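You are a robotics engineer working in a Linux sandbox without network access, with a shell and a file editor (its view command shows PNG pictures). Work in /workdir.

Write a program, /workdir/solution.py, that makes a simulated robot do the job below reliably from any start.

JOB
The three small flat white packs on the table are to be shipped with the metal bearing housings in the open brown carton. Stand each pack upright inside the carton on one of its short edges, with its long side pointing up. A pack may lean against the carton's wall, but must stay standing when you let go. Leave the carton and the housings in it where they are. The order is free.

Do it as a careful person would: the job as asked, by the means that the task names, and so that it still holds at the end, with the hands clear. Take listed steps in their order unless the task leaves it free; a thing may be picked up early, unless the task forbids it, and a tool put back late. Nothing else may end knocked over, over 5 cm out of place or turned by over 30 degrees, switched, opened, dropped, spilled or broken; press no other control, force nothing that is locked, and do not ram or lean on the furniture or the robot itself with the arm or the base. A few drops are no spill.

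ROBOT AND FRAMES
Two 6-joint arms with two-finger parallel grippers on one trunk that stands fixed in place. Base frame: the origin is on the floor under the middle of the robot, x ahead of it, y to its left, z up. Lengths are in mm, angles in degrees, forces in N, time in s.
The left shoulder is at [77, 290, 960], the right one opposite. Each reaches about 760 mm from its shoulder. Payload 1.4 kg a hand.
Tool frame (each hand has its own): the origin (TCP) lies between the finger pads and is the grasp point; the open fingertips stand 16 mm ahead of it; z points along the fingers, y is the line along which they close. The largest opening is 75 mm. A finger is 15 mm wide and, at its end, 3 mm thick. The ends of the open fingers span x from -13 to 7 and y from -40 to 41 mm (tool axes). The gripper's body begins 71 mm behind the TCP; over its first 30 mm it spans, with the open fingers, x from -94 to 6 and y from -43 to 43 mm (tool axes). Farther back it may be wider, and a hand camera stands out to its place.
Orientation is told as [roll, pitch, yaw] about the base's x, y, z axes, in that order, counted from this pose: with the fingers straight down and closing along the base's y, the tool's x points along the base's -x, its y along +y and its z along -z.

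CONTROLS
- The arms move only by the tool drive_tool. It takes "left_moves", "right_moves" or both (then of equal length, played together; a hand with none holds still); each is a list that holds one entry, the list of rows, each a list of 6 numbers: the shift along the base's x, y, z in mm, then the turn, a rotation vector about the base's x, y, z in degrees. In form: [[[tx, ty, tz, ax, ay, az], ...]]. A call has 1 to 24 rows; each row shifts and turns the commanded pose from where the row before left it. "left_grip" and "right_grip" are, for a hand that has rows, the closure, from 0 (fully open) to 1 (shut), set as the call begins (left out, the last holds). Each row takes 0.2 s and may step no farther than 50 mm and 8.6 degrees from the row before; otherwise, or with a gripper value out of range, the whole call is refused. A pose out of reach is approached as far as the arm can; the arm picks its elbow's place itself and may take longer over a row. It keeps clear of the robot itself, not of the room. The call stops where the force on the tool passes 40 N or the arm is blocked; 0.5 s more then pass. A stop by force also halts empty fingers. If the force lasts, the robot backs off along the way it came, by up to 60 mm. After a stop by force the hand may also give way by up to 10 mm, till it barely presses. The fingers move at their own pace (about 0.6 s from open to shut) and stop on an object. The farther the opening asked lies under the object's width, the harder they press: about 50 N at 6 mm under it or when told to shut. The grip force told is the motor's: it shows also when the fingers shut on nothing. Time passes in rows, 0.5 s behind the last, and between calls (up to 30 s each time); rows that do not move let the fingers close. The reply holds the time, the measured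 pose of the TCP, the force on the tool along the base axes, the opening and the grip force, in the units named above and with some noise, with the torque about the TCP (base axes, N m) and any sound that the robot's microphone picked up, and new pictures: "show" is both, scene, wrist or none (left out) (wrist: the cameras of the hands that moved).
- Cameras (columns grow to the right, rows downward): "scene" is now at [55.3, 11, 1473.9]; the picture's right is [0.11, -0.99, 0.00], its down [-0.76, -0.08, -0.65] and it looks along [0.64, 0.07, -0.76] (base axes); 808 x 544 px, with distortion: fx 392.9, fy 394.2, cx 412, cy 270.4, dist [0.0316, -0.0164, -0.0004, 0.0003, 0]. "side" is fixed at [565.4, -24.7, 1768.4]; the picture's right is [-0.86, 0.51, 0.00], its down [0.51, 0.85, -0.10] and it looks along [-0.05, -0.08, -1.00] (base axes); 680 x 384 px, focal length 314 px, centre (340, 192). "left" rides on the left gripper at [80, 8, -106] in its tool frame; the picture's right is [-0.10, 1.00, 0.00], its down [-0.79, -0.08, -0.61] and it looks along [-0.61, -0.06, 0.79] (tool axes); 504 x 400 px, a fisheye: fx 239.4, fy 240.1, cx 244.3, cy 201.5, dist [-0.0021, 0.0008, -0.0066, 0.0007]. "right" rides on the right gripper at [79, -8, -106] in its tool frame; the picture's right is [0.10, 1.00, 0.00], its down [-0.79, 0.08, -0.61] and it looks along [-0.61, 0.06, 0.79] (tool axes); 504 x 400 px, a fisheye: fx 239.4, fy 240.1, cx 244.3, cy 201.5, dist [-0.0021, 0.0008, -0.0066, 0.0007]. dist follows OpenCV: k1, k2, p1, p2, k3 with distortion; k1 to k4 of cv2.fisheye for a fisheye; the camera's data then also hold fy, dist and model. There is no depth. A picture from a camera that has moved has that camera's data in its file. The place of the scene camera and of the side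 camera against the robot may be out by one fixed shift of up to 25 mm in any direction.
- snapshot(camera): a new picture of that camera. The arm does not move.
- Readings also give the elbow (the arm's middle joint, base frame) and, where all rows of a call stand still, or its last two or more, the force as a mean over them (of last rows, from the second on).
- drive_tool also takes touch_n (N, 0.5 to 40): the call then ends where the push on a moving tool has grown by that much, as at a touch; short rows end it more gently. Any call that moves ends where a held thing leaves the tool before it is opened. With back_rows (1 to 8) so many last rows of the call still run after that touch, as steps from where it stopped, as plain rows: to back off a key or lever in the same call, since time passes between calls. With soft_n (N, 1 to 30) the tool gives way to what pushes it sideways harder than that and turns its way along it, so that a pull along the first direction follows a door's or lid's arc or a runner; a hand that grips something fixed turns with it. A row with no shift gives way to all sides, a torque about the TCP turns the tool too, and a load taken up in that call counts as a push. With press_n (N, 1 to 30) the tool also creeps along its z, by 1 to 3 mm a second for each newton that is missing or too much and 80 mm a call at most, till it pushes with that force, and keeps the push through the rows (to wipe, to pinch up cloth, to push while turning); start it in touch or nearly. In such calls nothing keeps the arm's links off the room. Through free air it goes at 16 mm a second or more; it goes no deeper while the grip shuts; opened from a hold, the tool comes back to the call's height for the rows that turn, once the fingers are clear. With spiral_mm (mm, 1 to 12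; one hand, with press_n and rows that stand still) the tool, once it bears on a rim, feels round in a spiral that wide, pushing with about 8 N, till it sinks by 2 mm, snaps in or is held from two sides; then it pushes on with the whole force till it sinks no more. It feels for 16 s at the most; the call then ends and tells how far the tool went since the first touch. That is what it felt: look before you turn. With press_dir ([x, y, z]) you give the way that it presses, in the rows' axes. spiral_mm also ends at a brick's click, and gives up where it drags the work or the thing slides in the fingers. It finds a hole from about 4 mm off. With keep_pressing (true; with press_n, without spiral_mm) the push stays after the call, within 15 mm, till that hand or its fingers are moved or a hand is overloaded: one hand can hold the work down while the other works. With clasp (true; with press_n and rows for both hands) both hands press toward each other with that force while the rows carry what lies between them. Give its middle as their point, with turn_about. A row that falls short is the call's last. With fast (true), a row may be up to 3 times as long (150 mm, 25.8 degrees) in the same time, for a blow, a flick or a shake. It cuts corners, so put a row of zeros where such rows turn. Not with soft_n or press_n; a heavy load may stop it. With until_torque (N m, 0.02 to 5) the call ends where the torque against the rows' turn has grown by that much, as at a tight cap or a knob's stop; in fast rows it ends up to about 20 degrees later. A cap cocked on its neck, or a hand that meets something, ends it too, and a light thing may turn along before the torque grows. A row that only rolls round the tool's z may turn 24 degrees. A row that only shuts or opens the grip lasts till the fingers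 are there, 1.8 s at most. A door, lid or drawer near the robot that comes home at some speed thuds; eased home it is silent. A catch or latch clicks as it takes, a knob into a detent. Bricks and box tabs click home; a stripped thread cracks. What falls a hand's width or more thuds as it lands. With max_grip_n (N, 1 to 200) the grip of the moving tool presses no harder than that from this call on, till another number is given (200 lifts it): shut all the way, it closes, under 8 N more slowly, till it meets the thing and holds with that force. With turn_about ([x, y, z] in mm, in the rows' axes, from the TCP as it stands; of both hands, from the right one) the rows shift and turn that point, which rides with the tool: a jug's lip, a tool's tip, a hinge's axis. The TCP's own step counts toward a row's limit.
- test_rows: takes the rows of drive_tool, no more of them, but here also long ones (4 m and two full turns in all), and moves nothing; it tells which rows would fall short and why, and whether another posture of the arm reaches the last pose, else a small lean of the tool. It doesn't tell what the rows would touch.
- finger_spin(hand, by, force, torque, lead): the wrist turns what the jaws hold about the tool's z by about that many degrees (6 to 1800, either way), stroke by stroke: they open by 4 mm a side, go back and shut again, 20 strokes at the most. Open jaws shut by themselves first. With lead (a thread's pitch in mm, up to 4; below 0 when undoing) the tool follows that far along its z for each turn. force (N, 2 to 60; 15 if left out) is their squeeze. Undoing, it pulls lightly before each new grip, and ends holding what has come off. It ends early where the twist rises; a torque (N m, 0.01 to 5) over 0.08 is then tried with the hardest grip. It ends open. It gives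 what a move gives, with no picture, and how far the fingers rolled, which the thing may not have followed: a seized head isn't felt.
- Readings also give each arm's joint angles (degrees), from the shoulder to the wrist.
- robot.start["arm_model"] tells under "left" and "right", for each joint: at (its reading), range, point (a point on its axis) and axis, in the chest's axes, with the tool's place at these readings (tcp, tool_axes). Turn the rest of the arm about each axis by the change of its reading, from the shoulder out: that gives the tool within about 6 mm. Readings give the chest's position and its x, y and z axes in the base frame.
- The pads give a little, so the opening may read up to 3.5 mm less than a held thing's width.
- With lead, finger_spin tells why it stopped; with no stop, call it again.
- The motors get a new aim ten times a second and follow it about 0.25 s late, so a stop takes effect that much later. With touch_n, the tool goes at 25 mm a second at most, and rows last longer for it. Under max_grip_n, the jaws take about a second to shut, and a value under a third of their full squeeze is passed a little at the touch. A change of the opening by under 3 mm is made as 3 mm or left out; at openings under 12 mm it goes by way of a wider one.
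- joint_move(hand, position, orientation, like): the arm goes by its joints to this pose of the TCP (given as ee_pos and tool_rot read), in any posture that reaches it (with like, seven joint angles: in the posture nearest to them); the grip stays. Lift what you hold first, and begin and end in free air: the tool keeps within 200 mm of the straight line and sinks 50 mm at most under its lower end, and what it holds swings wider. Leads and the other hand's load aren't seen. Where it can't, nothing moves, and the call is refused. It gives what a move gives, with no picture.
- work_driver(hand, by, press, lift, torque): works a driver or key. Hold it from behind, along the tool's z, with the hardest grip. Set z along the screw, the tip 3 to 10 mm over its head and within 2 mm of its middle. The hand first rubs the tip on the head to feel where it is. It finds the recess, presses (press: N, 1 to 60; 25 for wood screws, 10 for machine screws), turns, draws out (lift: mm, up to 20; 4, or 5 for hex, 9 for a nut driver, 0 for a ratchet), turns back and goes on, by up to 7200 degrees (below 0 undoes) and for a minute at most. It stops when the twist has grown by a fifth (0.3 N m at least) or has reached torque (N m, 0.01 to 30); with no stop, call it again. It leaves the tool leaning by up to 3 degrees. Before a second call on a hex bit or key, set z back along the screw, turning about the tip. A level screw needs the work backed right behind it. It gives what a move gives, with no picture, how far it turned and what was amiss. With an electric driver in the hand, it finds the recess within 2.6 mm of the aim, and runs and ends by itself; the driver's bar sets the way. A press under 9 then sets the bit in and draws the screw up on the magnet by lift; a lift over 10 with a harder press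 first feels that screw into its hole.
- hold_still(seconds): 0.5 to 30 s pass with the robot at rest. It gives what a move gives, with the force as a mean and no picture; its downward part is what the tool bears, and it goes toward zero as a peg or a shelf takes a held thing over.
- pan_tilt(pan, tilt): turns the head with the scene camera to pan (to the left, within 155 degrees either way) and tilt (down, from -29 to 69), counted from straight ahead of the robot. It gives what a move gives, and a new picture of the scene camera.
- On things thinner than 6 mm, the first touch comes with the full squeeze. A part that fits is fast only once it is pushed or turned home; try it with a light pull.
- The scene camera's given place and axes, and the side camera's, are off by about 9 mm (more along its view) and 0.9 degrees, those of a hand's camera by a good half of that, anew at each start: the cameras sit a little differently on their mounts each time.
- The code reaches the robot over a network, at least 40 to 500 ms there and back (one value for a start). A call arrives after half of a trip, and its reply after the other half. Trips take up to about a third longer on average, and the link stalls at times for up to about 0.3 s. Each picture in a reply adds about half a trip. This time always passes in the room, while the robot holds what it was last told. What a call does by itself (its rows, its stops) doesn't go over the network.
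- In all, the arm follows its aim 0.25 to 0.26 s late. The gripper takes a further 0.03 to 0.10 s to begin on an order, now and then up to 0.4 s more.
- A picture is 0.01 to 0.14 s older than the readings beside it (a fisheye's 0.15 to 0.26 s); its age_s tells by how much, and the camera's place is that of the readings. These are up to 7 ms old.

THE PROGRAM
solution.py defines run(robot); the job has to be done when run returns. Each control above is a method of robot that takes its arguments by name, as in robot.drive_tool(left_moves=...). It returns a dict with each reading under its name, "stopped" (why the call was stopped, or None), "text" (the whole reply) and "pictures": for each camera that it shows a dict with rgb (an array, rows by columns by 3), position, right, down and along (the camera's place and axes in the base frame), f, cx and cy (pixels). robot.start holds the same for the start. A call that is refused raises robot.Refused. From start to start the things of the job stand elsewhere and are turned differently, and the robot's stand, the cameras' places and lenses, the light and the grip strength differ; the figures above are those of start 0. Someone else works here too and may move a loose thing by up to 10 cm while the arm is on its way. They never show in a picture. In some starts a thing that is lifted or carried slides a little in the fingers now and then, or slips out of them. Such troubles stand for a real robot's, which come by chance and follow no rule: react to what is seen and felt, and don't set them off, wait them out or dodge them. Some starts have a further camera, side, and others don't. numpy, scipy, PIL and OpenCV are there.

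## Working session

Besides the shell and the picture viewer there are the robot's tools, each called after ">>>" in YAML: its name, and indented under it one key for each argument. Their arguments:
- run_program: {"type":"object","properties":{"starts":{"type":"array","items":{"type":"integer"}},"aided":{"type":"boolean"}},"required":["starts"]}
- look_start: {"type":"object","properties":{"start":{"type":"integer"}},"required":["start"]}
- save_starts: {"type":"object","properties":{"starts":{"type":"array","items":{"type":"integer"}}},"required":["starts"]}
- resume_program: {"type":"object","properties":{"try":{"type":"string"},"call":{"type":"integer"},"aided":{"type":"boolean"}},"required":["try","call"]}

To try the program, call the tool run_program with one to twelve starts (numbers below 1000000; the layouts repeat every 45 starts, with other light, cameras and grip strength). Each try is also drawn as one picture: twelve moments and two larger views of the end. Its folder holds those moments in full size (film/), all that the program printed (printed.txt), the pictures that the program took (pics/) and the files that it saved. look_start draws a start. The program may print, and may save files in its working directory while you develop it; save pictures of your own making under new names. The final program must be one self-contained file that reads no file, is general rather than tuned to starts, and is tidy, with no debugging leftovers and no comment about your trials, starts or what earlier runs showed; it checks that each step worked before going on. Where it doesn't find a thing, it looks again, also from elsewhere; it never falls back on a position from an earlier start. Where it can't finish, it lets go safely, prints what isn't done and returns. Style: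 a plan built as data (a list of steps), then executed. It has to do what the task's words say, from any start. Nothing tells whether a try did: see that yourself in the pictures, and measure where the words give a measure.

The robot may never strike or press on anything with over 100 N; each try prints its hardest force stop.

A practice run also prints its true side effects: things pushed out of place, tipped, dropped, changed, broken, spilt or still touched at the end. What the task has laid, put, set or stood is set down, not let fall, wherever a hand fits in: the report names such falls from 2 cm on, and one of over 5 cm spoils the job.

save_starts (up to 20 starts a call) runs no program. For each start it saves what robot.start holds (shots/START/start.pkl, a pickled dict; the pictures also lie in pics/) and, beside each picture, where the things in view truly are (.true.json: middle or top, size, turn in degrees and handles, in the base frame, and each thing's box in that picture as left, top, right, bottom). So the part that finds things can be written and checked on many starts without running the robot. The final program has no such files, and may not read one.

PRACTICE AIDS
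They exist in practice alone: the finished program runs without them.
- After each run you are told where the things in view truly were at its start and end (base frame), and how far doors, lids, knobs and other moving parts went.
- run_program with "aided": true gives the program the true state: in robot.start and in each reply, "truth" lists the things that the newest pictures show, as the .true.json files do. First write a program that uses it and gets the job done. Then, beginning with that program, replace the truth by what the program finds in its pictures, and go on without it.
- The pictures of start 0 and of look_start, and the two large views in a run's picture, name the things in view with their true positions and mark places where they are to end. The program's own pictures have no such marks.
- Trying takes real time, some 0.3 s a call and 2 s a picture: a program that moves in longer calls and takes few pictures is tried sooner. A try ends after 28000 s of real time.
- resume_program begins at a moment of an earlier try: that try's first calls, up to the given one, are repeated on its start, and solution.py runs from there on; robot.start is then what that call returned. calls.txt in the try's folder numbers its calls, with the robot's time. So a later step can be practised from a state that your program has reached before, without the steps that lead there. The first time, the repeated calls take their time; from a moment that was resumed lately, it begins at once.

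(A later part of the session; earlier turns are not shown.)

```bash
cd /workdir && cat lib/f_see.py lib/g_room.py lib/g_stray.py
```

```text
# ----------------------------------------------------------------------------- measuring with a hand's camera


def carton_pose(belief, state=None):
    return on_table(*belief.of("carton", state))


def pack_pose(belief, state=None):
    return on_table(*belief.of("pack", state), PACK[2] / 2)


def measure(arm, view, name, body_of, layers, edges, starts, least):
    """Fits a body's edges from each start, and takes the best fit into the belief if it is good enough."""
    def seen(state):
        return inv(arm.camera(state)) @ body_of(state)

    names = arm.errors + [name]
    doubt = arm.belief.doubt(seen, names)[1] + np.diag(np.square([0.5] * 3 + [0.1] * 3))
    fit = max((fit_edges(view, layers, edges, inv(view.pose) @ start, doubt, reaches) for start, reaches in starts),
              key=lambda fit: fit.share)
    taken = fit.share >= least and arm.belief.observe(lambda state: fit.miss(seen(state)), names, 100)
    view.pose = arm.camera()
    return fit.share if taken else 0.0


def search(score_of, *grids):
    """The best values on a grid, refined on a finer one about them, and their score."""
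    best = None
    for _ in range(2):
        values = np.array(np.meshgrid(*grids)).reshape(len(grids), -1)
        scores = score_of(*values)
        best = values[:, scores.argmax()]
        grids = [value + (grid[1] - grid[0]) * np.linspace(-2, 2, 5) / 3 for value, grid in zip(best, grids)]
    return best, scores.max()


def see_carton(arm, view, radius=0.0):
    """Measures the carton's outline, after a search of the given radius for it."""
    if arm.held is not None:
        view.hide(carry(arm.tool() @ arm.held, box_corners(PACK / 2)))
    carton = carton_pose(arm.belief)
    starts = [(carton_middle(carton), (6, 4, 3))]
    if radius:
        yaws = heading(carton) + np.linspace(-1, 1, 9) * radius / 4
        carton = search_carton(view, place(carton), radius, yaws)[1]
        starts = [(carton_middle(carton), reaches) for reaches in ((14, 10, 6, 4, 3), (7, 7, 5, 4, 3))]
    return measure(arm, view, "carton", lambda state: carton_middle(carton_pose(arm.belief, state)),
                   view.carton_layers, carton_outline(view, carton, 5.0), starts, 0.7 if radius else 0.6)


def see_fingertips(arm):
    """Learns where the camera sits against the fingertips, from a picture with them shut and one with them open."""
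    arm.open_to(15)
    behind = arm.look()
    arm.open_to(75)
    view = arm.look()
    found = [find_fingertip(view, behind, arm.tool(), arm.opening, side) for side in (1, -1)]
    if any(tip is None for tip in found):
        return False
    tips, pixels = map(np.array, zip(*found))
    return arm.belief.observe(lambda state: (view.pixels(carry(inv(arm.mount(state)), tips)) - pixels).ravel() / 0.8,
                              arm.errors[3:], 25)


def see_pack(arm, view, radius):
    """Measures the pack that is being worked on; it may have moved by up to `radius`, and be partly hidden."""
    def score_of(x, y, yaw):
        return edge_contrast(view, pack @ shift(vector(x, y, 0)) @ turn(Z, yaw), card_edges(8.0, arm.flipped), 4.0)

    def fit(least):
        return measure(arm, view, "pack", lambda state: pack_pose(belief, state), view.card_layers,
                       card_edges(3.0, arm.flipped), [(pack_pose(belief), (7, 5, 3, 3))], least)

    belief = arm.belief
    pack = pack_pose(belief)
    belief.loosen("pack", [0.7, 0.7, 0.7])
    if radius < PACK[1] / 2 and fit(0.8):
        return True
    cards = [card for card in find_cards(view) if distance(card, pack) < radius]
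    card = min(cards, key=lambda card: distance(card, pack), default=pack)
    arm.flipped = is_flipped(view, card)
    if not cards:
        grid = np.arange(-1, 1.01, 1 / 12) * min(radius, 48)
        (x, y, yaw), score = search(score_of, grid, grid, range(-12, 13, 4))
        card = pack @ shift([x, y, 0]) @ turn(Z, yaw) if score > 0.45 else pack
    yaw = heading(pack) + (heading(card) - heading(pack) + 90) % 180 - 90
    if distance(card, pack) > 5 or abs(yaw - heading(pack)) > 6:
        belief.start("pack", [*place(card)[:2], yaw], [20, 20, 10])
    return fit(0.55) > 0


PAD = shift(10 * Z)                      # where the pads pinch the pack, in the tool's frame
PINCH = np.array([-23.0, 0.0, 3.0])      # and in the pack's own frame, in which x runs on to its foot
HEEL, TOE = shift([35, 0, -8]), shift([35, 0, 8])


def held_at(swing, slide=(0, 0, 0)):
    """A held pack's pose in the tool's frame, with its foot swung that far off the tool's z, away from the camera."""
    return PAD @ turn(Y, -90 - swing) @ shift(slide - PINCH)


def swing_of(held):
    return math.degrees(math.atan2(-held[0, 0], held[2, 0]))


def swung(held, degrees):
    """A held pack's pose in the tool's frame after it has turned between the pads, toward the camera."""
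    return PAD @ turn(Y, degrees) @ inv(PAD) @ held


def brass_match(view, packs):
    """How well, from -1 to 1, the picture's yellow matches the two brass parts in a pack's blister."""
    x, y = np.mgrid[-31:32:2, -12:13:4].reshape(2, -1)
    want = np.clip(1.15 - np.hypot((abs(x) - 13.5) / 10, y / 7.8), 0, 0.3)
    seen = sample(view.yellow, view.project(carry(packs, vector(x, y, -2))))
    return unit(seen - seen.mean(-1, keepdims=True)) @ unit(want - want.mean())


def see_held(arm, view):
    """The pose in the tool's frame of a pack that hangs in the camera's sight, or None."""
    def score_of(swing, along, aside, across):
        packs = arm.tool() @ held_at(swing, vector(along, aside, across))
        surprise = ((swing - swing_of(arm.held)) / 200) ** 2 + (across / 8) ** 2
        if arm.flipped:
            return 0.2 + edge_contrast(view, packs, edges) - surprise
        return brass_match(view, packs) + 0.25 * edge_contrast(view, packs, edges) - surprise

    edges = card_edges(5.0, arm.flipped)
    edges = edges[:, (edges[2, :, 0] >= 0) | arm.flipped]
    (swing, *slide), score = search(score_of, range(-46, 25, 3), range(-9, 21, 2), (-3, 0, 3), (-1.5, 0, 1.5))
    return held_at(swing, slide) if score > 0.6 else None


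UPRIGHT = 13.0                           # the farthest that an upright pack's top is off the wall


def wall_frame(carton, wall, along):
    """A place at the inner foot of one of the four walls; x points into the carton."""
    depth = np.where(wall % 2, CARTON[1], CARTON[0]) / 2 - WALL
    return carton @ turn(Z, 90 * wall) @ shift(vector(-depth, along, FLOOR - TABLE))


def standing_pose(carton, slot, out=4.0):
    """A pack on its short edge, with its top that far off a wall. Its foot is in the narrow gap along the wall."""
    foot = np.minimum(out, 4.0)
    lean = np.degrees(np.arcsin((out - foot) / PACK[0]))
    return wall_frame(carton, slot.wall, slot.along) @ shift(vector(foot + PACK[2], 0, 0)) @ turn(Y, 90 + lean) @ inv(TOE)


def see_standing(view, carton, slot):
    """If a pack stands upright at a slot: the wall, how far along it and its top how far off it."""
    def score_of(aside, out, twist):
        packs = standing_pose(carton, slot, out) @ turn(X, twist) @ shift(vector(0, aside, 0))
        return edge_contrast(view, packs, edges)

    edges = box_outline(PACK / 2, place(inv(standing_pose(carton, slot, 12)) @ view.pose), 3.0)
    edges = edges[:, edges[0, :, 0] < -10]
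    (aside, out, _), score = search(score_of, range(-26, 27, 2), range(-6, 45, 2), (-6, 0, 6))
    return (slot.wall, slot.along + aside, out) if score > 0.8 and out <= UPRIGHT else None


def as_standing(carton, pack):
    """If a pack stands along a wall, upright or leaning on it: that wall, how far along it and its top how far off."""
    poses = inv(wall_frame(carton, np.arange(4), 0)) @ pack
    wall = (poses[:, 0, 3] - 30 * abs(poses[:, 0, 2])).argmin()
    middle, up = place(poses[wall]), poses[wall, :3, 0] * np.sign(poses[wall, 2, 0])
    if -0.34 < up[0] < 0.2 and abs(up[1]) < 0.2 and middle[0] < 32 and middle[2] < PACK[0] / 2 + PLATE + 4:
        return wall, middle[1], middle[0] + up[0] * PACK[0] / 2 - PACK[2] / 2
    return None


# ----------------------------------------------------------------------------- room for the hand

Block = collections.namedtuple("Block", "pose half rounding shell", defaults=(0.0, 0.0))


@functools.lru_cache
def hand_spheres(opening):
    """Centres and radii of spheres that cover the edges of the fingers, the gripper, its camera and the wrist."""
    corners = finger_points(opening, 1)
    edges = {(0, 4): 17, (1, 5): 14, (2, 7): 6, (3, 9): 9, (7, 8): 3, (9, 10): 2, (5, 9): 7, (6, 10): 7, (1, 3): 2}
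    finger = np.concatenate([np.linspace(corners[a], corners[b], count) for (a, b), count in edges.items()])
    parts = [(finger, 0), (finger * [1, -1, 1], 0), (np.linspace((-94, -43, -64), (-94, 43, -64), 5), 0),
             (np.array(list(itertools.product((-94, -44, 6), (-43, 0, 43), (-76, -101)))), 0),
             (np.linspace((-44, 0, -100), (-44, 0, -170), 4), 35), (np.linspace((0, 0, -116), (70, 0, -116), 5), 12),
             (np.array([(84, -6, -115), (84, 6, -115)]), 16), (np.array([(-44, 0, -205), (-44, 0, -240)]), 42)]
    return np.concatenate([p for p, _ in parts]), np.concatenate([np.full(len(p), float(r)) for p, r in parts])


def gap(poses, points, block):
    """Distance from a block of points that ride on the poses. A block may be rounded, or a shell with no top."""
    x, y, z = np.moveaxis(abs(carry(inv(block.pose) @ poses, points)) - block.half, -1, 0)
    flat = np.hypot(np.maximum(x, 0), np.maximum(y, 0)) + np.minimum(np.maximum(x, y), 0) - block.rounding
    if block.shell:
        flat = abs(flat + block.shell / 2) - block.shell / 2
    return np.hypot(np.maximum(flat, 0), np.maximum(z, 0)) + np.minimum(np.maximum(flat, z), 0)


def room(tools, opening, blocks):
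    """The least distance to the blocks from the hand and from the motor ahead of the wrist, for each tool pose."""
    centres, radii = hand_spheres(round(opening))
    motors = shift(carry(tools, [WRIST])[..., 0, :] + 60 * np.cross(tools[..., :3, 2], Y))
    return np.min([np.minimum((gap(tools, centres, block) - radii).min(-1), gap(motors, [0 * X], block)[..., 0] - 40)
                   for block in blocks], axis=0)


PACK_POINTS = np.array(list(itertools.product(np.linspace(-1, 1, 7), (-1, 0, 1), (-1, 1)))) * PACK / 2


def pack_room(packs, blocks):
    return np.min([gap(packs, PACK_POINTS, block).min(-1) for block in blocks], axis=0)


def pack_block(pack):
    return Block(pack, PACK / 2)


def carton_block(carton, shell=0.0):
    return Block(carton_middle(carton), CARTON / 2, 0.0, shell)


def housing_blocks(carton, housings):
    bosses = [Block(carton @ shift([x, y, 0]), BOSS[1] * Z, BOSS[0]) for x, y in housings]
    return bosses + [Block(carton, CARTON / 2 * (X + Y) + PLATE * Z)]


def press_blocks(face):
    """The press's body, its cable, and the space under it in which its legs stand."""
    half = np.array([400, 1000, 400])
    return [] if face is None else [Block(face @ shift([back + 400, 0, up + 400]), half)
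                                    for back, up in ((0, PRESS_UP), (-CABLE_OUT, CABLE_UP), (35, 0))]


TABLE_BLOCK = Block(shift([0, 0, TABLE / 2]), np.array([2000, 2000, TABLE / 2]))
TRUNK = [Block(shift(800 * Z), np.array([170, 560, 72])), Block(shift(1100 * Z), 400 * Z, 60),
         *(Block(shift(shoulder(hand)), 80 * Z, 75) for hand in SIDE)]


class Choices(types.SimpleNamespace):
    """Candidates for a move: one array for each of its measures."""

    def __getitem__(self, which):
        return Choices(**{name: values[which] for name, values in vars(self).items()})

    def __len__(self):
        return len(next(iter(vars(self).values())))

    def times(self, **ranges):
        """Each candidate with every combination of further measures."""
        which, *grids = np.meshgrid(np.arange(len(self)), *ranges.values(), indexing="ij")
        return Choices(**{**vars(self[which.ravel()]), **{name: grid.ravel() for name, grid in zip(ranges, grids)}})

    def cheapest_of(self, group, count=1):
        """The cheapest few in each group."""
        order = np.lexsort((self.cost, group))
        return self[order[np.arange(len(order)) - np.searchsorted(group[order], group[order]) < count]]

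    def in_order(self):
        return [types.SimpleNamespace(**vars(self[i])) for i in np.argsort(self.cost)]

    def cheapest(self):
        return self[[self.cost.argmin()]].in_order()[0] if len(self) else None


def choices(**ranges):
    return Choices(cost=np.zeros(1)).times(**ranges)


# ----------------------------------------------------------------------------- finding a pack however it has fallen

FACES = np.vstack([np.eye(3), -np.eye(3)])
EDGE_FACES = np.array([(a, b) for a, b in itertools.combinations(range(6), 2) if (a - b) % 3]).T
EDGE_RUNS = np.cross(*FACES[EDGE_FACES]) * PACK
EDGE_ENDS = np.concatenate([FACES[EDGE_FACES].sum(0) * PACK / 2 + way * EDGE_RUNS for way in (-0.5, 0.5)])
EDGE_LENGTHS = np.linalg.norm(EDGE_RUNS, axis=1)
DOT_EDGES = np.repeat(np.arange(12), np.round(EDGE_LENGTHS / 9).astype(int))
DOT_SHARES = np.concatenate([(np.arange(n, dtype=np.float32) + 0.5) / n for n in np.bincount(DOT_EDGES)])[:, None]
CORE = vector(*np.mgrid[-28:29:14, -18:19:12].reshape(2, -1), 0)


class LevelView:
    """A picture redrawn on a level plane, a pixel to the millimetre, with only the carton's inside or outside."""

    def __init__(self, view, carton, middle, inside, known):
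        self.eye, self.corner = place(view.pose), np.r_[middle[:2] - 200, TABLE + 40]
        points = self.corner + vector(*np.mgrid[:400, :400][::-1], 0)
        pixels = view.project(points)
        red, green, blue = np.moveaxis(cv2.GaussianBlur(view.rgb, (0, 0), 0.7), -1, 0)
        self.light = sample(np.log(np.maximum(1.4 * blue - 0.4 * red, 0) + 10), pixels)
        self.darkest = cv2.erode(sample(np.log(green + 10), pixels), np.ones((7, 7), np.uint8))
        self.inside = inside
        if inside:
            self.clear = self.cover(carry(carton, box_corners(CARTON / 2 - WALL - 2)[::2] * (X + Y) + CARTON * Z))
        else:
            self.clear = 1 - self.cover(carry(carton_middle(carton), box_corners(CARTON / 2 + 2)))
        self.clear *= sample(view.clear, pixels, cv2.INTER_NEAREST) * (unit(self.eye - points)[..., 2] > 0.45)
        for pack in known:
            self.clear *= 1 - self.cover(carry(pack, box_corners(PACK / 2 + (3 if inside else 15))))
        yellow = sample(view.yellow, pixels)
        patches = cv2.morphologyEx(cv2.GaussianBlur(yellow, (0, 0), 2), cv2.MORPH_TOPHAT, np.ones((35, 35), np.uint8))
        self.yellow = np.clip(25 * patches - 2, 0, 4) * (self.darkest > 3) * self.clear

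    def at(self, points):
        share = (self.corner[2] - self.eye[2]) / (points[..., 2:] - self.eye[2])
        return (self.eye + (points - self.eye) * share - self.corner)[..., :2].astype(np.float32)

    def cover(self, points):
        return cv2.fillConvexPoly(np.zeros((400, 400), np.uint8), cv2.convexHull(self.at(points).astype(np.int32)), 1)

    def evidence(self, packs, width):
        """About how many centimetres of each pack's edges show, less what speaks against it: a pack has no dark spots."""
        eye = np.einsum("nji,nj->ni", packs[:, :3, :3], self.eye - place(packs))
        facing = np.clip(8 * (eye @ FACES.T - abs(FACES) @ PACK / 2) / np.linalg.norm(eye, axis=1, keepdims=True), 0, 1)
        shade = facing * (0.6 + 0.4 * np.maximum(packs[:, 2, :3] @ FACES.T, 0))
        ends = carry(packs, EDGE_ENDS)
        start, end = np.split(self.at(ends), 2, axis=1)
        length = np.linalg.norm(end - start, axis=-1) + 1e-6
        if self.inside:
            weight = np.subtract(*shade.T[EDGE_FACES]).T * np.clip((ends[:, :12, 2] + ends[:, 12:, 2]) / 60 - TABLE / 30, 0.3, 1)
        else:
            weight = 0.4 * (np.maximum(*facing.T[EDGE_FACES]) + abs(np.subtract(*facing.T[EDGE_FACES]))).T
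        weight = weight * np.minimum(length / EDGE_LENGTHS, 1)
        dots = start[:, DOT_EDGES] + (end - start)[:, DOT_EDGES] * DOT_SHARES
        across = ((end - start)[..., ::-1] * np.float32([width, -width]) / length[..., None])[:, DOT_EDGES]
        fall = sample(self.light, dots - across) - sample(self.light, dots + across)
        weight = weight[:, DOT_EDGES] * sample(self.clear, dots, cv2.INTER_NEAREST)
        if not self.inside:
            ridge = sample(self.light, dots) - sample(self.light, dots + across) - fall / 2
            brass = sample(self.yellow, self.at(carry(packs, [(-13.5, 0, 0), (13.5, 0, 0)]))).min(1)
            return (weight * (np.tanh(12 * np.maximum(abs(fall), 2 * ridge)) - 0.7)).sum(1) + brass
        core = carry(packs, CORE)
        shown = sample(self.clear, self.at(core), cv2.INTER_NEAREST) * (core[..., 2] > TABLE + 18)
        light = sample(self.darkest, self.at(core)) * shown
        spots = (np.clip(light.max(1, keepdims=True) - light - 0.4, 0, 1) * shown).mean(1)
        return ((weight * np.tanh(4 * fall) - 0.4 * abs(weight)).sum(1)
                - 30 * spots * np.maximum(abs(unit(eye)[:, 2]), 0.5))


def resting_poses(rng, carton, middle, inside, count=60000):
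    """Random poses in which a pack may have come to rest in the carton, or on the table about a place."""
    yaw = np.where(rng.random(count) < 0.5, rng.uniform(0, 180, count), rng.normal(rng.choice((0, 90), count), 5))
    lean = rng.normal(0, rng.choice((3, 10, 25) if inside else (1, 1, 15), (count, 1)), (count, 3))
    poses = turn(Z, yaw) @ turn(lean) @ turn(np.eye(3), (90, 90, 0))[rng.integers(0, 3, count)]
    half = abs(poses[:, :3, :3]) @ PACK / 2
    spread = np.clip(rng.uniform(-1.15, 1.15, (count, 2)), -1, 1)
    if not inside:
        return shift(np.c_[middle[:2] + 120 * spread, TABLE + half[:, 2]]) @ turn(Z, heading(carton)) @ poses
    height = np.maximum(half[:, 2] + rng.choice((3, 3, PLATE, 20, BOSS[1]), count), rng.uniform(28, 38, count))
    return carton @ shift(np.c_[spread * (CARTON[:2] / 2 - WALL - 2 - half[:, :2]), height]) @ poses


def find_stray(views, carton, housings, middle, known):
    """The likeliest pose of a pack besides the known ones, in the carton or on the table about a place, and its score."""
    def score_of(packs, width):
        corners = carry(inv(carton) @ packs, box_corners(PACK / 2))
        lowest, out = corners[..., 2].min(1), (abs(corners[..., :2]) - CARTON[:2] / 2).max(-1)
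        within = (PACK / 2 - abs(np.einsum("nkj,nji->nki", solid - place(packs)[:, None], packs[:, :3, :3]))).min(-1)
        faults = [within.max(-1)] + ([2 - lowest, lowest - BOSS[1] - 1, out.max(1) + WALL - 1] if inside
                                     else [abs(lowest) - 2, -out.min(1) - 2])
        return np.mean([level.evidence(packs, width) for level in levels], 0) - np.maximum(faults, 0).sum(0) / 2

    inside, rng = in_carton(carton, middle), np.random.default_rng(len(views))
    levels = [LevelView(view, carton, middle, inside, known) for view in views]
    boss = np.array([(0, 0, -2), (9, 0, -2), (-9, 0, -2), (0, 9, -2), (0, -9, -2), (0, 0, -14)]) + BOSS[1] * Z
    solid = np.vstack([carry(carton, boss + (x, y, 0)) for x, y in housings] + [carry(pack, CORE) for pack in known])
    poses = resting_poses(rng, carton, middle, inside)[:, None]
    for width, keep, brood, spread in ((4, 600, 15, 4), (3, 300, 25, 3), (2.2, 120, 40, 2), (1.6, 40, 80, 1.2),
                                       (1.5, 15, 150, 0.7), (1.5, 8, 150, 0.4), (1.5, 1, 1, 0)):
        parts = np.array_split(poses.reshape(-1, 4, 4), 12)
        scores = np.concatenate([score_of(part, width) for part in parts if len(part)]).reshape(poses.shape[:2])
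        best = np.argsort(-scores.max(1))[:keep]
        change = rng.normal(0, spread, (keep, brood, 6)) * (rng.random((keep, brood, 6)) < 0.6)
        change[:, 0] = 0
        poses = poses[best, scores[best].argmax(1), None] @ shift(0.8 * change[..., :3]) @ turn(1.8 * change[..., 3:])
    return poses[0, 0], scores.max()


def in_carton(carton, point):
    return (abs(place(inv(carton) @ shift(point))[:2]) < CARTON[:2] / 2).all()
```

```bash
cd /workdir && cat lib/h_plan.py
```

```text
# ----------------------------------------------------------------------------- choosing the moves

FINGERTIP = shift([7, 0, 16])
TAKE, LET_GO = 66.0, 59.0                # the openings at which a pack is taken, and let go in the carton
CREEP = 4.0                              # how far a pack creeps out of the pads while it is turned between them
SWAY = 10.0                              # degrees by which a pack leans off the wall while its foot slides down it
OVER_RIM = RIM - FLOOR + 17
LEAST_TILT = 26.0                        # a pack that is gripped with less tilt cannot be turned upright at once
SPOTS = shift([(0, 0, 8), (20, 0, 8), (-20, 0, 8), (0, 12, 8), (0, -12, 8)])   # where a pack may be pressed on
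ALL = np.s_[:]


def sift(options, arm, way, *needs):
    """Keeps the options whose way is in reach and meets each need: stages, opening, blocks, least and ample room.

    Ways cost more if they are tight, near the joints' limits, or near poses at which a step has failed."""
    way = np.array(way)
    spare = arm.reach(way).min(0)
    keep, cost = spare > 3.5, options.cost + np.maximum(14 - spare, 0) ** 2 / 16
    for stages, opening, blocks, least, ample in needs:
        clear = room(way[stages][:, keep], opening, blocks).min(0)
        cost[keep] += 0.7 * np.maximum(ample - clear, 0)
        keep[keep] = clear > least
    near = keep & (way[..., 0, 3].min(0) < 400)
    keep[near] = room(way[:, near], 75, TRUNK).min(0) > 18
    options, way = options[keep], way[:, keep]
    options.cost = cost[keep]
    for pose in arm.setbacks:
        apart = np.maximum(distance(way, pose), distance(way @ arm.lens, pose @ arm.lens)).min(0)
        options.cost = options.cost + 8 * np.maximum(1 - apart / 80, 0)
    return options


def grip_way(pack, o):
    """From hovering to the grip across the pack's width, near one end."""
    tool = pack @ turn(Z, o.end) @ shift(PINCH + CREEP * X) @ turn(X, o.lean) @ turn(Y, -o.tilt) @ DOWN @ inv(PAD)
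    return [shift(up * Z) @ tool @ shift(-back * Z) for up, back in ((50, 45), (18, 40), (10, 18), (0, 0))]


def grips(options, arm, pack_of, blocks, tilts, leans=(0,)):
    """The options with a grip added. The more the tool is tilted, the less the pack has to swing later."""
    o = options.times(end=(0, 180), tilt=tilts, lean=leans)
    o.cost = o.cost + np.where(o.tilt < LEAST_TILT, 24 - o.tilt / 6, ((44 - o.tilt) / 8) ** 2) + abs(o.lean) / 2
    way = grip_way(pack_of(o), o)
    return sift(o, arm, way + [shift(30 * Z) @ way[-1]], (np.s_[:1], 75, blocks, 12, 18), (np.s_[1:], TAKE, blocks, 5, 13))


def plan_grip(arm, pack, blocks):
    return grips(choices(), arm, lambda o: pack, blocks, np.arange(0, 49, 4), (-4, 0, 4)).cheapest()


def drag_way(arm, pack, move, o):
    """From hovering to the shut fingers' tips on the pack, along the move and up again."""
    tool = turn(Z, bearing(arm.hand, pack) + o.aside) @ turn(Y, -o.tilt) @ turn(Z, o.roll) @ DOWN
    return [put(tool, FINGERTIP, shift(share * move + up * Z) @ pack @ SPOTS[o.spot])
            for share, up in ((0, 45), (0, 0), (0.25, 0), (0.5, 0), (0.75, 0), (1, 0), (1, 45))]


def presses(arm, pack, blocks):
    """The ways in which an arm can set its fingertips on a pack: on their ends, or on the side of one."""
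    o = choices(aside=range(-45, 46, 15), tilt=range(4, 71, 3), roll=range(-105, 106, 15), spot=range(len(SPOTS)))
    o.cost = (o.tilt / 20) ** 2 + abs(o.roll) / 60 + abs(o.aside) / 30 + 3 * (o.spot > 0)
    o = o[(o.tilt < 35) | (abs(o.roll) >= 75)]
    o = sift(o, arm, drag_way(arm, pack, 0 * X, o)[:2], (np.s_[1:], 0, [TABLE_BLOCK], 12.5, 0), (ALL, 0, blocks, 5, 18))
    return o.cheapest_of(o.aside * 100 + o.tilt, 4)


def plan_drag(arm, pressers, pack, blocks, table):
    """A move that draws the pack to where the arm can grip it, and a way for an arm to press on it meanwhile."""
    def move_of(o):
        return place(turn(Z, o.toward) @ shift(vector(o.length, 0, 0)))

    o = choices(length=np.arange(20, 361, 20), toward=np.arange(0, 360, 15))
    o.cost = 7 + o.length / 30
    sweep = np.array([shift(share * move_of(o)) @ pack for share in np.linspace(0.1, 1, 10)])
    least = min(pack_room(pack, blocks), 14)
    o = o[(pack_room(sweep, blocks).min(0) > least - 1) & (table.margin(sweep[-1]) > min(table.margin(pack), 45) - 1)]
    o = grips(o, arm, lambda o: shift(move_of(o)) @ pack, blocks, (8, 28, 36, 44))
    starts = [(presser, presses(presser, pack, blocks)) for presser in pressers]
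    for target in o.cheapest_of(o.length * 360 + o.toward).in_order()[:25]:
        for presser, press in starts:
            press = sift(press, presser, drag_way(presser, pack, move_of(target), press)[2:], (ALL, 0, blocks, 9, 14))
            if len(press):
                return types.SimpleNamespace(cost=target.cost, move=move_of(target), grip=target, arm=presser,
                                             press=press.cheapest())
    return None


def plan_handover(giver, tilt, taker, blocks, table):
    """A place on the table at which one arm can lay a pack down and an arm can grip it well."""
    def pack_of(o):
        return on_table(o.x, o.y, o.yaw, PACK[2] / 2)

    o = choices(x=np.arange(280, 700, 30), y=np.arange(-600, 601, 30), yaw=np.arange(0, 360, 15))
    o = o[table.margin(pack_of(o)) > 60]
    o = o[pack_room(pack_of(o), blocks) > 25]
    o = sift(o, giver, grip_way(pack_of(o), types.SimpleNamespace(end=0, lean=0, tilt=tilt)), (ALL, 75, blocks, 16, 0))
    o.cost = o.cost + np.maximum(100 - table.margin(pack_of(o)), 0) / 20
    best = grips(o, taker, pack_of, blocks, (28, 36, 44)).cheapest()
    return best and types.SimpleNamespace(cost=best.cost, pack=pack_of(best))


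def lay_way(held, pack, tilt):
    """From hovering to laying a held pack at a pose. One that hangs steeply is turned flat about its heel."""
    rest = swing_of(held) + tilt - 90
    tool = pack @ inv(swung(held, rest))
    way = [put(tool, swung(held, share * rest) @ HEEL, pack @ HEEL) for share in (0, 0.33, 0.67, 1)]
    return [shift(35 * Z) @ way[0]] + way


def pivot_way(carton, held, swing, o):
    """Leads the pack's foot against the outside of a wall, till the pack has turned to `swing` between the pads.

    The foot rises a little all the while, so that the wall never pushes along the pack."""
    frame = wall_frame(carton, o.wall, o.along) @ shift([-WALL, 0, RIM - FLOOR]) @ turn(X, o.tip)
    way = []
    for share, clear, depth in ((0, 28, 20), (0, 10, 42), (0, 0, 42), (0.25, 0, 36), (0.5, 0, 31), (0.75, -1, 27),
                                (1, -4, 25), (1, 14, 20), (1, 22, -20)):
        tilt = (1 - share) * o.tilt + share * (o.extra - swing)
        part = swung(held, share * (swing_of(held) - swing)) @ TOE
        way.append(put(frame @ turn(Y, -tilt) @ DOWN, part, frame @ shift([-clear, 0, -depth])))
    return way


def plan_pivot(arm, carton, held, swing, blocks, table):
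    o = choices(wall=range(4), along=np.arange(-72, 73, 24), tip=np.arange(-48, 49, 12), tilt=np.arange(-24, 61, 8),
                extra=(0, 12, 24))
    rise = swing_of(held) + o.tilt
    o.cost = (np.maximum(rise - 40, 0) / 10) ** 2 + (o.tip / 24) ** 2 + o.extra / 10 + abs(o.along) / 72
    o = o[((o.wall % 2 == 1) | (abs(o.along) < 30)) & (rise < 78) & (rise >= o.extra) & (o.extra - swing < 62)]
    o = o[arm.reach(pivot_way(carton, held, swing, o)[-1]) > 3.5]
    way = pivot_way(carton, held, swing, o)
    o.cost = o.cost + abs(arm.angles(way[0])[..., 5]) / 60 + np.clip(80 - table.margin(way[0] @ held), 0, 80) / 16
    others = blocks + [TABLE_BLOCK]
    o = sift(o, arm, way, (np.s_[::2], 50, [carton_block(carton)], 7, 0), (np.s_[::4], 50, others, 16, 22))
    return o[pack_room(np.array(pivot_way(carton, held, swing, o))[:2] @ held, others).min(0) > 12].cheapest()


def slot_swing(o):
    """The swing at which the pack ends leaning off the wall by `rest` while the tool leans toward it by `lean`."""
    return -o.lean - o.rest


def slot_pose(arm, carton, o, held, off, up, sway=0):
    """The tool, with the pack's heel `off` from the wall and its lowest corner `up` over the floor."""
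    up = np.maximum(up, o.drop)
    frame, tip, rise = wall_frame(carton, o.wall, o.along), np.radians(o.tip), up - o.drop
    outward = np.cross(unit(place(frame) - shoulder(arm.hand)), Z)
    tool = turn(outward, o.arch * rise / (OVER_RIM - o.drop)) @ frame @ turn(X, o.tip) @ turn(Y, sway - o.lean) @ DOWN
    side = -PACK[1] / 2 * np.sign(tip) * (1 - np.cos(tip)) - o.slope * rise * np.tan(tip)
    return put(tool, held @ HEEL, frame @ shift(vector(off, side, up + PACK[1] / 2 * abs(np.sin(tip)))))


def slot_way(arm, carton, o, held):
    """Over the rim, down with the foot along the wall into the gap beside the housings, upright, to the floor, out.

    The way out starts straight up, so that a pack which was held on a corner settles back on its edge."""
    sway = np.maximum(SWAY - o.rest, 0)
    off = np.maximum(5.5 - o.rest / 4 - o.drop / 4, 0)
    stages = ((o.inward, OVER_RIM, sway), (0.7 * o.inward, 100, sway), (0.4 * o.inward, 75, sway), (3, 52, sway),
              (o.drop / 9 - 4, 34, sway), (o.drop / 12 - 3, 9, sway), (off, 9, 0), (off, 0, 0))
    way = [slot_pose(arm, carton, o, held, *stage) for stage in stages]
    frame = wall_frame(carton, o.wall, o.along)
    return way + [frame @ shift(vector(-22 * np.tan(np.radians(o.lean)), o.tip / 4, 22)) @ inv(frame) @ way[-1]]


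def walls_of(carton):
    return [Block(carton_middle(carton), CARTON / 2 + [20, 20, 0], 0.0, WALL + 20)]


def find_slots(arm, carton, press):
    """For each place along the walls, the gentlest way for the arm to stand a pack there."""
    def way_of(o):
        return np.array(slot_way(arm, carton, o, held_at(slot_swing(o))))

    walls = walls_of(carton)
    o = choices(wall=range(4), along=np.arange(-72, 73, 6), tip=np.arange(-30, 31, 6), lean=np.arange(-4, 37, 2),
                rest=(3, 7, 11, 16, 21), drop=(0, 9, 16, 26, 35))
    o.cost = (o.tip / 10) ** 2 + ((o.lean - 6) / 12) ** 2 + ((o.rest - 3) / 4) ** 2 + (o.drop / 7) ** 2
    o.cost = o.cost + (abs(o.tip) > 26) * (4 + o.drop / 2)
    o = o[((o.wall % 2 == 1) | (abs(o.along) < 40)) & (slot_swing(o) < 0)].times(arch=(0,), slope=(0,), inward=(0,))
    o = o[arm.reach(slot_pose(arm, carton, o, held_at(slot_swing(o)), 0, o.drop)) > 3.5]
    o = o.cheapest_of(o.wall * 1000 + o.along, 800)
    o = sift(o, arm, way_of(o)[5:], (np.s_[2:3], LET_GO, walls, 2, 0), (np.s_[:1], 50, walls, 0, 0),
             (np.s_[2:], LET_GO, press + [TABLE_BLOCK], 8, 18))
    o = o.cheapest_of(o.wall * 1000 + o.along, 20).times(arch=(0, 10, 20, 30, 40), slope=(0, 0.5, 1), inward=(14, 28))
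    o.cost = o.cost + o.arch / 40 + o.inward / 100
    o = o[arm.reach(way_of(o)).min(0) > 3.5]
    o = o.cheapest_of(o.wall * 1000 + o.along, 60)
    way = way_of(o)
    clear = np.minimum(room(way[:5], 50, walls + press).min(0) + 2, pack_room(way[:3] @ held_at(slot_swing(o)), walls).min(0))
    o.cost = o.cost + np.maximum(10 - clear, 0) / 4 + 3 * np.maximum(4 - clear, 0)
    o = o[clear > 2]
    return o.cheapest_of(o.wall * 1000 + o.along).times(hand=(arm.hand,))


def slot_gap(slots, housings):
    """The width of the free floor along the wall at each slot, as far as the housings have been seen."""
    width = np.full(len(slots), 20.0)
    frames = inv(wall_frame(np.eye(4), slots.wall, slots.along))
    for x, y in housings:
        corners = carry(frames, box_corners(HOUSING / 2) + [x, y, 0])
        beside = (corners[..., 1].min(-1) < PACK[1] / 2 + 2) & (corners[..., 1].max(-1) > -PACK[1] / 2 - 2)
        width = np.where(beside, np.minimum(width, corners[..., 0].min(-1)), width)
    return width


def slots_fit(arms, carton, slots, packs):
    """Which slots stay open beside each of the standing packs."""
    held = held_at(slot_swing(slots))
    ways = np.array([slot_way(arms[hand], carton, slots, held) for hand in SIDE])
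    way = np.where((slots.hand == "left")[:, None, None], *ways)
    carried = np.concatenate([way[[3, 7]] @ held, [standing_pose(carton, slots)]])
    return np.array([(room(way[7], LET_GO, [pack_block(pack)]) > 7) & (room(way[3], 50, [pack_block(pack)]) > 7)
                     & (pack_room(carried, [pack_block(pack)]).min(0) > 8) for pack in packs], bool).reshape(len(packs), len(slots))


def assign(slots, fits, orders):
    """The best of the orders, with a slot for each of its packs.

    An order lists, for each pack, what it costs either hand to get hold of it."""
    best = (np.inf, None, [])
    for name, costs in orders.items():
        picks = np.ix_(*[np.arange(len(slots))] * len(costs))
        total = sum((slots.cost + (1.2 - 0.1 * n) * np.where(slots.hand == "left", *cost))[i]
                    for n, (cost, i) in enumerate(zip(costs, picks)))
        total = total + sum(300.0 * ~fits[i, j] for i, j in itertools.combinations(picks, 2))
        if total.size and total.min() < best[0]:
            best = (total.min(), name, [slots[[i]].cheapest() for i in np.unravel_index(total.argmin(), total.shape)])
    return best[1:]


def fishing_frame(pack, o):
    """The pack's frame, turned so that the fingers close along its y, and shifted so that its foot is where a foot is."""
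    return pack @ turn(X, o.face) @ turn(Z, o.end) @ shift(vector((o.end % 180 > 0) * (PACK[1] - PACK[0]) / 2, 0, 0))


def fishing_way(arm, pack, top, o):
    """From a height down to a grip across the width or the length of a pack that lies anyhow.

    The length barely fits between the fingers, so one of them goes down first and nudges the pack against itself."""
    grip = fishing_frame(pack, o) @ shift(vector(PACK[0] / 2 - o.overhang, o.aside, 2)) @ turn(X, o.lean)
    grip = grip @ turn(Y, -o.tilt) @ DOWN @ inv(PAD)
    up = unit(Z - grip[..., 2:3, 1] * grip[..., :3, 1])
    outward = np.cross(unit(place(pack) - shoulder(arm.hand)), Z)
    height, tip = top - pack[2, 3], shift(vector(0, 37.5 * o.first, 16))
    way = []
    for rise, share, roll, out in ((height, 1, 0, 0), (0.7 * height, 0.4, 0, 0), (32, 0, 16, 5), (4, 0, 16, 5),
                                   (4, 0, 16, -5), (0, 0, 0, -5)):
        tool = grip @ shift(vector(0, out * o.first, 0)) @ tip @ turn(X, roll * o.first) @ inv(tip)
        way.append(put(turn(outward, share * o.arch) @ tool, PAD, shift(rise * up) @ tool @ PAD))
    return way


def plan_fishing(arm, pack, top, blocks, walls):
    o = choices(face=(0, 180), end=(0, 90, 180, 270), first=(-1, 0, 1), tilt=np.arange(-16, 129, 8), lean=(-12, 0, 12),
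                overhang=(25, 38, 48, 58), aside=(-4, 0, 4), arch=(0,))
    o = o[np.where(o.end % 180, (o.first != 0) & (o.overhang < 40) & (o.aside == 0), o.first == 0)]
    steep = -fishing_way(arm, pack, top, o)[-1][:, 2, 2]
    o.cost = 8 * (1 - steep) + 5 * abs(o.first) + abs(o.lean) / 6 + abs(o.aside) / 2 + abs(o.tilt - 30) / 60
    o.opening = np.where(o.first, 75, TAKE)
    o = o[steep > 0.55].times(arch=(0, 20, 40))
    o.cost = o.cost + o.arch / 30
    found = []
    for opening in (TAKE, 75):
        some = o[o.opening == opening]
        some = sift(some, arm, fishing_way(arm, pack, top, some), (np.s_[-1:], opening, blocks, 0, 5),
                    (np.s_[:-1], opening, blocks, 0, 5))
        way = np.array(fishing_way(arm, pack, top, some))
        found += some[pack_room(way[:2] @ inv(way[-1]) @ pack, walls).min(0) > -2].in_order()[:1]
    return min(found, key=lambda plan: plan.cost, default=None)


def nudge_way(carton, pack, top, o):
    """Sets the shut fingers' tips on a pack and draws it toward open space, where it comes to lie flat."""
    away = place(pack) - place(carton)
    away = unit((X + Y) * (-away if in_carton(carton, place(pack)) else pack[:3, 2] * (away @ pack[:3, 2])))
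    spot, upward = np.multiply.outer(o.spot, away), pack[2, :3] + 1e-6
    crown = place(pack) + spot + Z * ((np.sign(upward) * PACK / 2 - spot @ pack[:3, :3]) / upward).min(-1, keepdims=True)
    tool = turn(Z, o.yaw) @ turn(Y, -o.tilt) @ turn(X, o.lean) @ DOWN
    return [put(tool, FINGERTIP, shift(crown + along * away + up * Z))
            for along, up in ((15, top - pack[2, 3] - 35), (0, 10), (0, 0), (32, 0), (32, 30))]


def plan_nudge(arm, carton, pack, top, blocks):
    o = choices(yaw=np.arange(0, 360, 15), tilt=np.arange(-8, 45, 4), lean=np.arange(-30, 31, 10), spot=(0, 5, 16))
    o.cost = (o.tilt / 20) ** 2 + (o.lean / 20) ** 2 + o.spot / 4
    o = o[place(nudge_way(carton, pack, top, o)[2] @ FINGERTIP)[:, 2] > pack[2, 3] - 5]
    return sift(o, arm, nudge_way(carton, pack, top, o), (ALL, 0, blocks, 0, 8)).cheapest()


def plan_view(arm, carton, points, blocks, away_from=(), facing=Z):
    """A tool pose well above the things from which the camera sees most of the points, from near."""
    middle = shift([*np.mean(points, axis=0)[:2], TABLE])
    o = choices(out=np.arange(-210, 91, 30), aside=(-100, -50, 0, 50, 100), up=(250, 290, 330, 370),
                tilt=range(0, 49, 12), lean=(-16, 0, 16), roll=(-90, -45, 0, 45, 90))
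    frame = middle @ turn(Z, bearing(arm.hand, middle))
    o.tool = put(frame @ turn(Y, -o.tilt) @ turn(X, o.lean) @ turn(Z, o.roll) @ DOWN, arm.mount(),
                 frame @ shift(vector(o.out, o.aside, o.up)))
    o.cost = o.up / 100 + abs(o.roll) / 180 + abs(o.lean) / 32 + np.hypot(o.out, o.aside) / 200
    o = o[o.tool[:, 2, 3] > RIM + 45]
    o = sift(o, arm, [o.tool], (ALL, 75, blocks, 45, 0))
    if arm.held is not None:
        o = o[pack_room(o.tool @ arm.held, blocks) > 35]
    if not len(o):
        raise Trouble(f"the {arm.hand} hand's camera cannot get near enough")
    cameras = o.tool @ arm.mount()
    sight = unit(np.mean(points, axis=0) - place(cameras))
    o.cost = o.cost - 20 * shows(arm.view, cameras, carton, points).mean(-1) - 10 * np.minimum(-sight @ facing, 0.4)
    o.cost = o.cost + 20 * np.maximum(0.85 - (sight * cameras[:, :3, 2]).sum(-1), 0)
    for pose in away_from:
        o.cost = o.cost + np.maximum(70 - distance(o.tool, pose), 0) / 5
    return o.cheapest().tool


def lifted(arm, pose):
    """Joint angles for a pose and for poses above it, with the arm more or less drawn in."""
    o = choices(up=(0, 22, 50, 90, 140, 200), back=(0, -45, 50, 110))
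    poses = shift(carry(turn(Z, bearing(arm.hand, pose)), vector(-o.back, 0, o.up))) @ pose
    return np.vstack([arm.angles(pose), np.clip(arm.angles(poses[1:]), LIMITS[0] + 12, LIMITS[1] - 12)])


def plan_travel(arm, goal, blocks, table):
    """Poses on the way to a goal in free air.

    The arm lifts at either end, as far as it takes to keep well clear, and carries a pack low over the table if it can."""
    def leg(a, b):
        way = tool_pose(arm.hand, np.linspace(a, b, 2 + int(abs(b - a).max() / 2.5)))
        clear = np.minimum(room(way, arm.opening, blocks), room(way, arm.opening, TRUNK) + 6)
        astray = 0
        if arm.held is not None:
            packs = way @ arm.held
            clear = np.minimum(clear, 1.5 * pack_room(packs, blocks))
            astray = np.mean(3 * (table.margin(packs) < 40) + np.maximum(packs[:, 2, 3] - RIM - 60, 0) / 40)
        tightness = np.maximum(36 - np.minimum(clear[1:], clear[:-1]), 0) ** 3 / 400
        return abs(b - a).max() * (1 + astray + tightness.mean()), clear

    firsts, lasts = lifted(arm, arm.tool()), lifted(arm, goal)
    ups, downs = [leg(firsts[0], q) for q in firsts], [leg(q, lasts[0]) for q in lasts]
    least = min(14, ups[0][1][0] - 3, downs[0][1][0] - 3)
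    best = (np.inf, None)
    for i, j in sorted(np.ndindex(len(ups), len(downs)), key=lambda pair: ups[pair[0]][0] + downs[pair[1]][0]):
        if ups[i][0] + downs[j][0] + abs(firsts[i] - lasts[j]).max() < best[0]:
            costs, clear = zip(ups[i], leg(firsts[i], lasts[j]), downs[j])
            if sum(costs) < best[0] and np.concatenate(clear).min() > least:
                best = (sum(costs), [tool_pose(arm.hand, q) for q, n in ((firsts[i], i), (lasts[j], j)) if n])
    if best[1] is None:
        raise Trouble(f"there is no clear way for the {arm.hand} arm")
    return best[1] + [goal]
```

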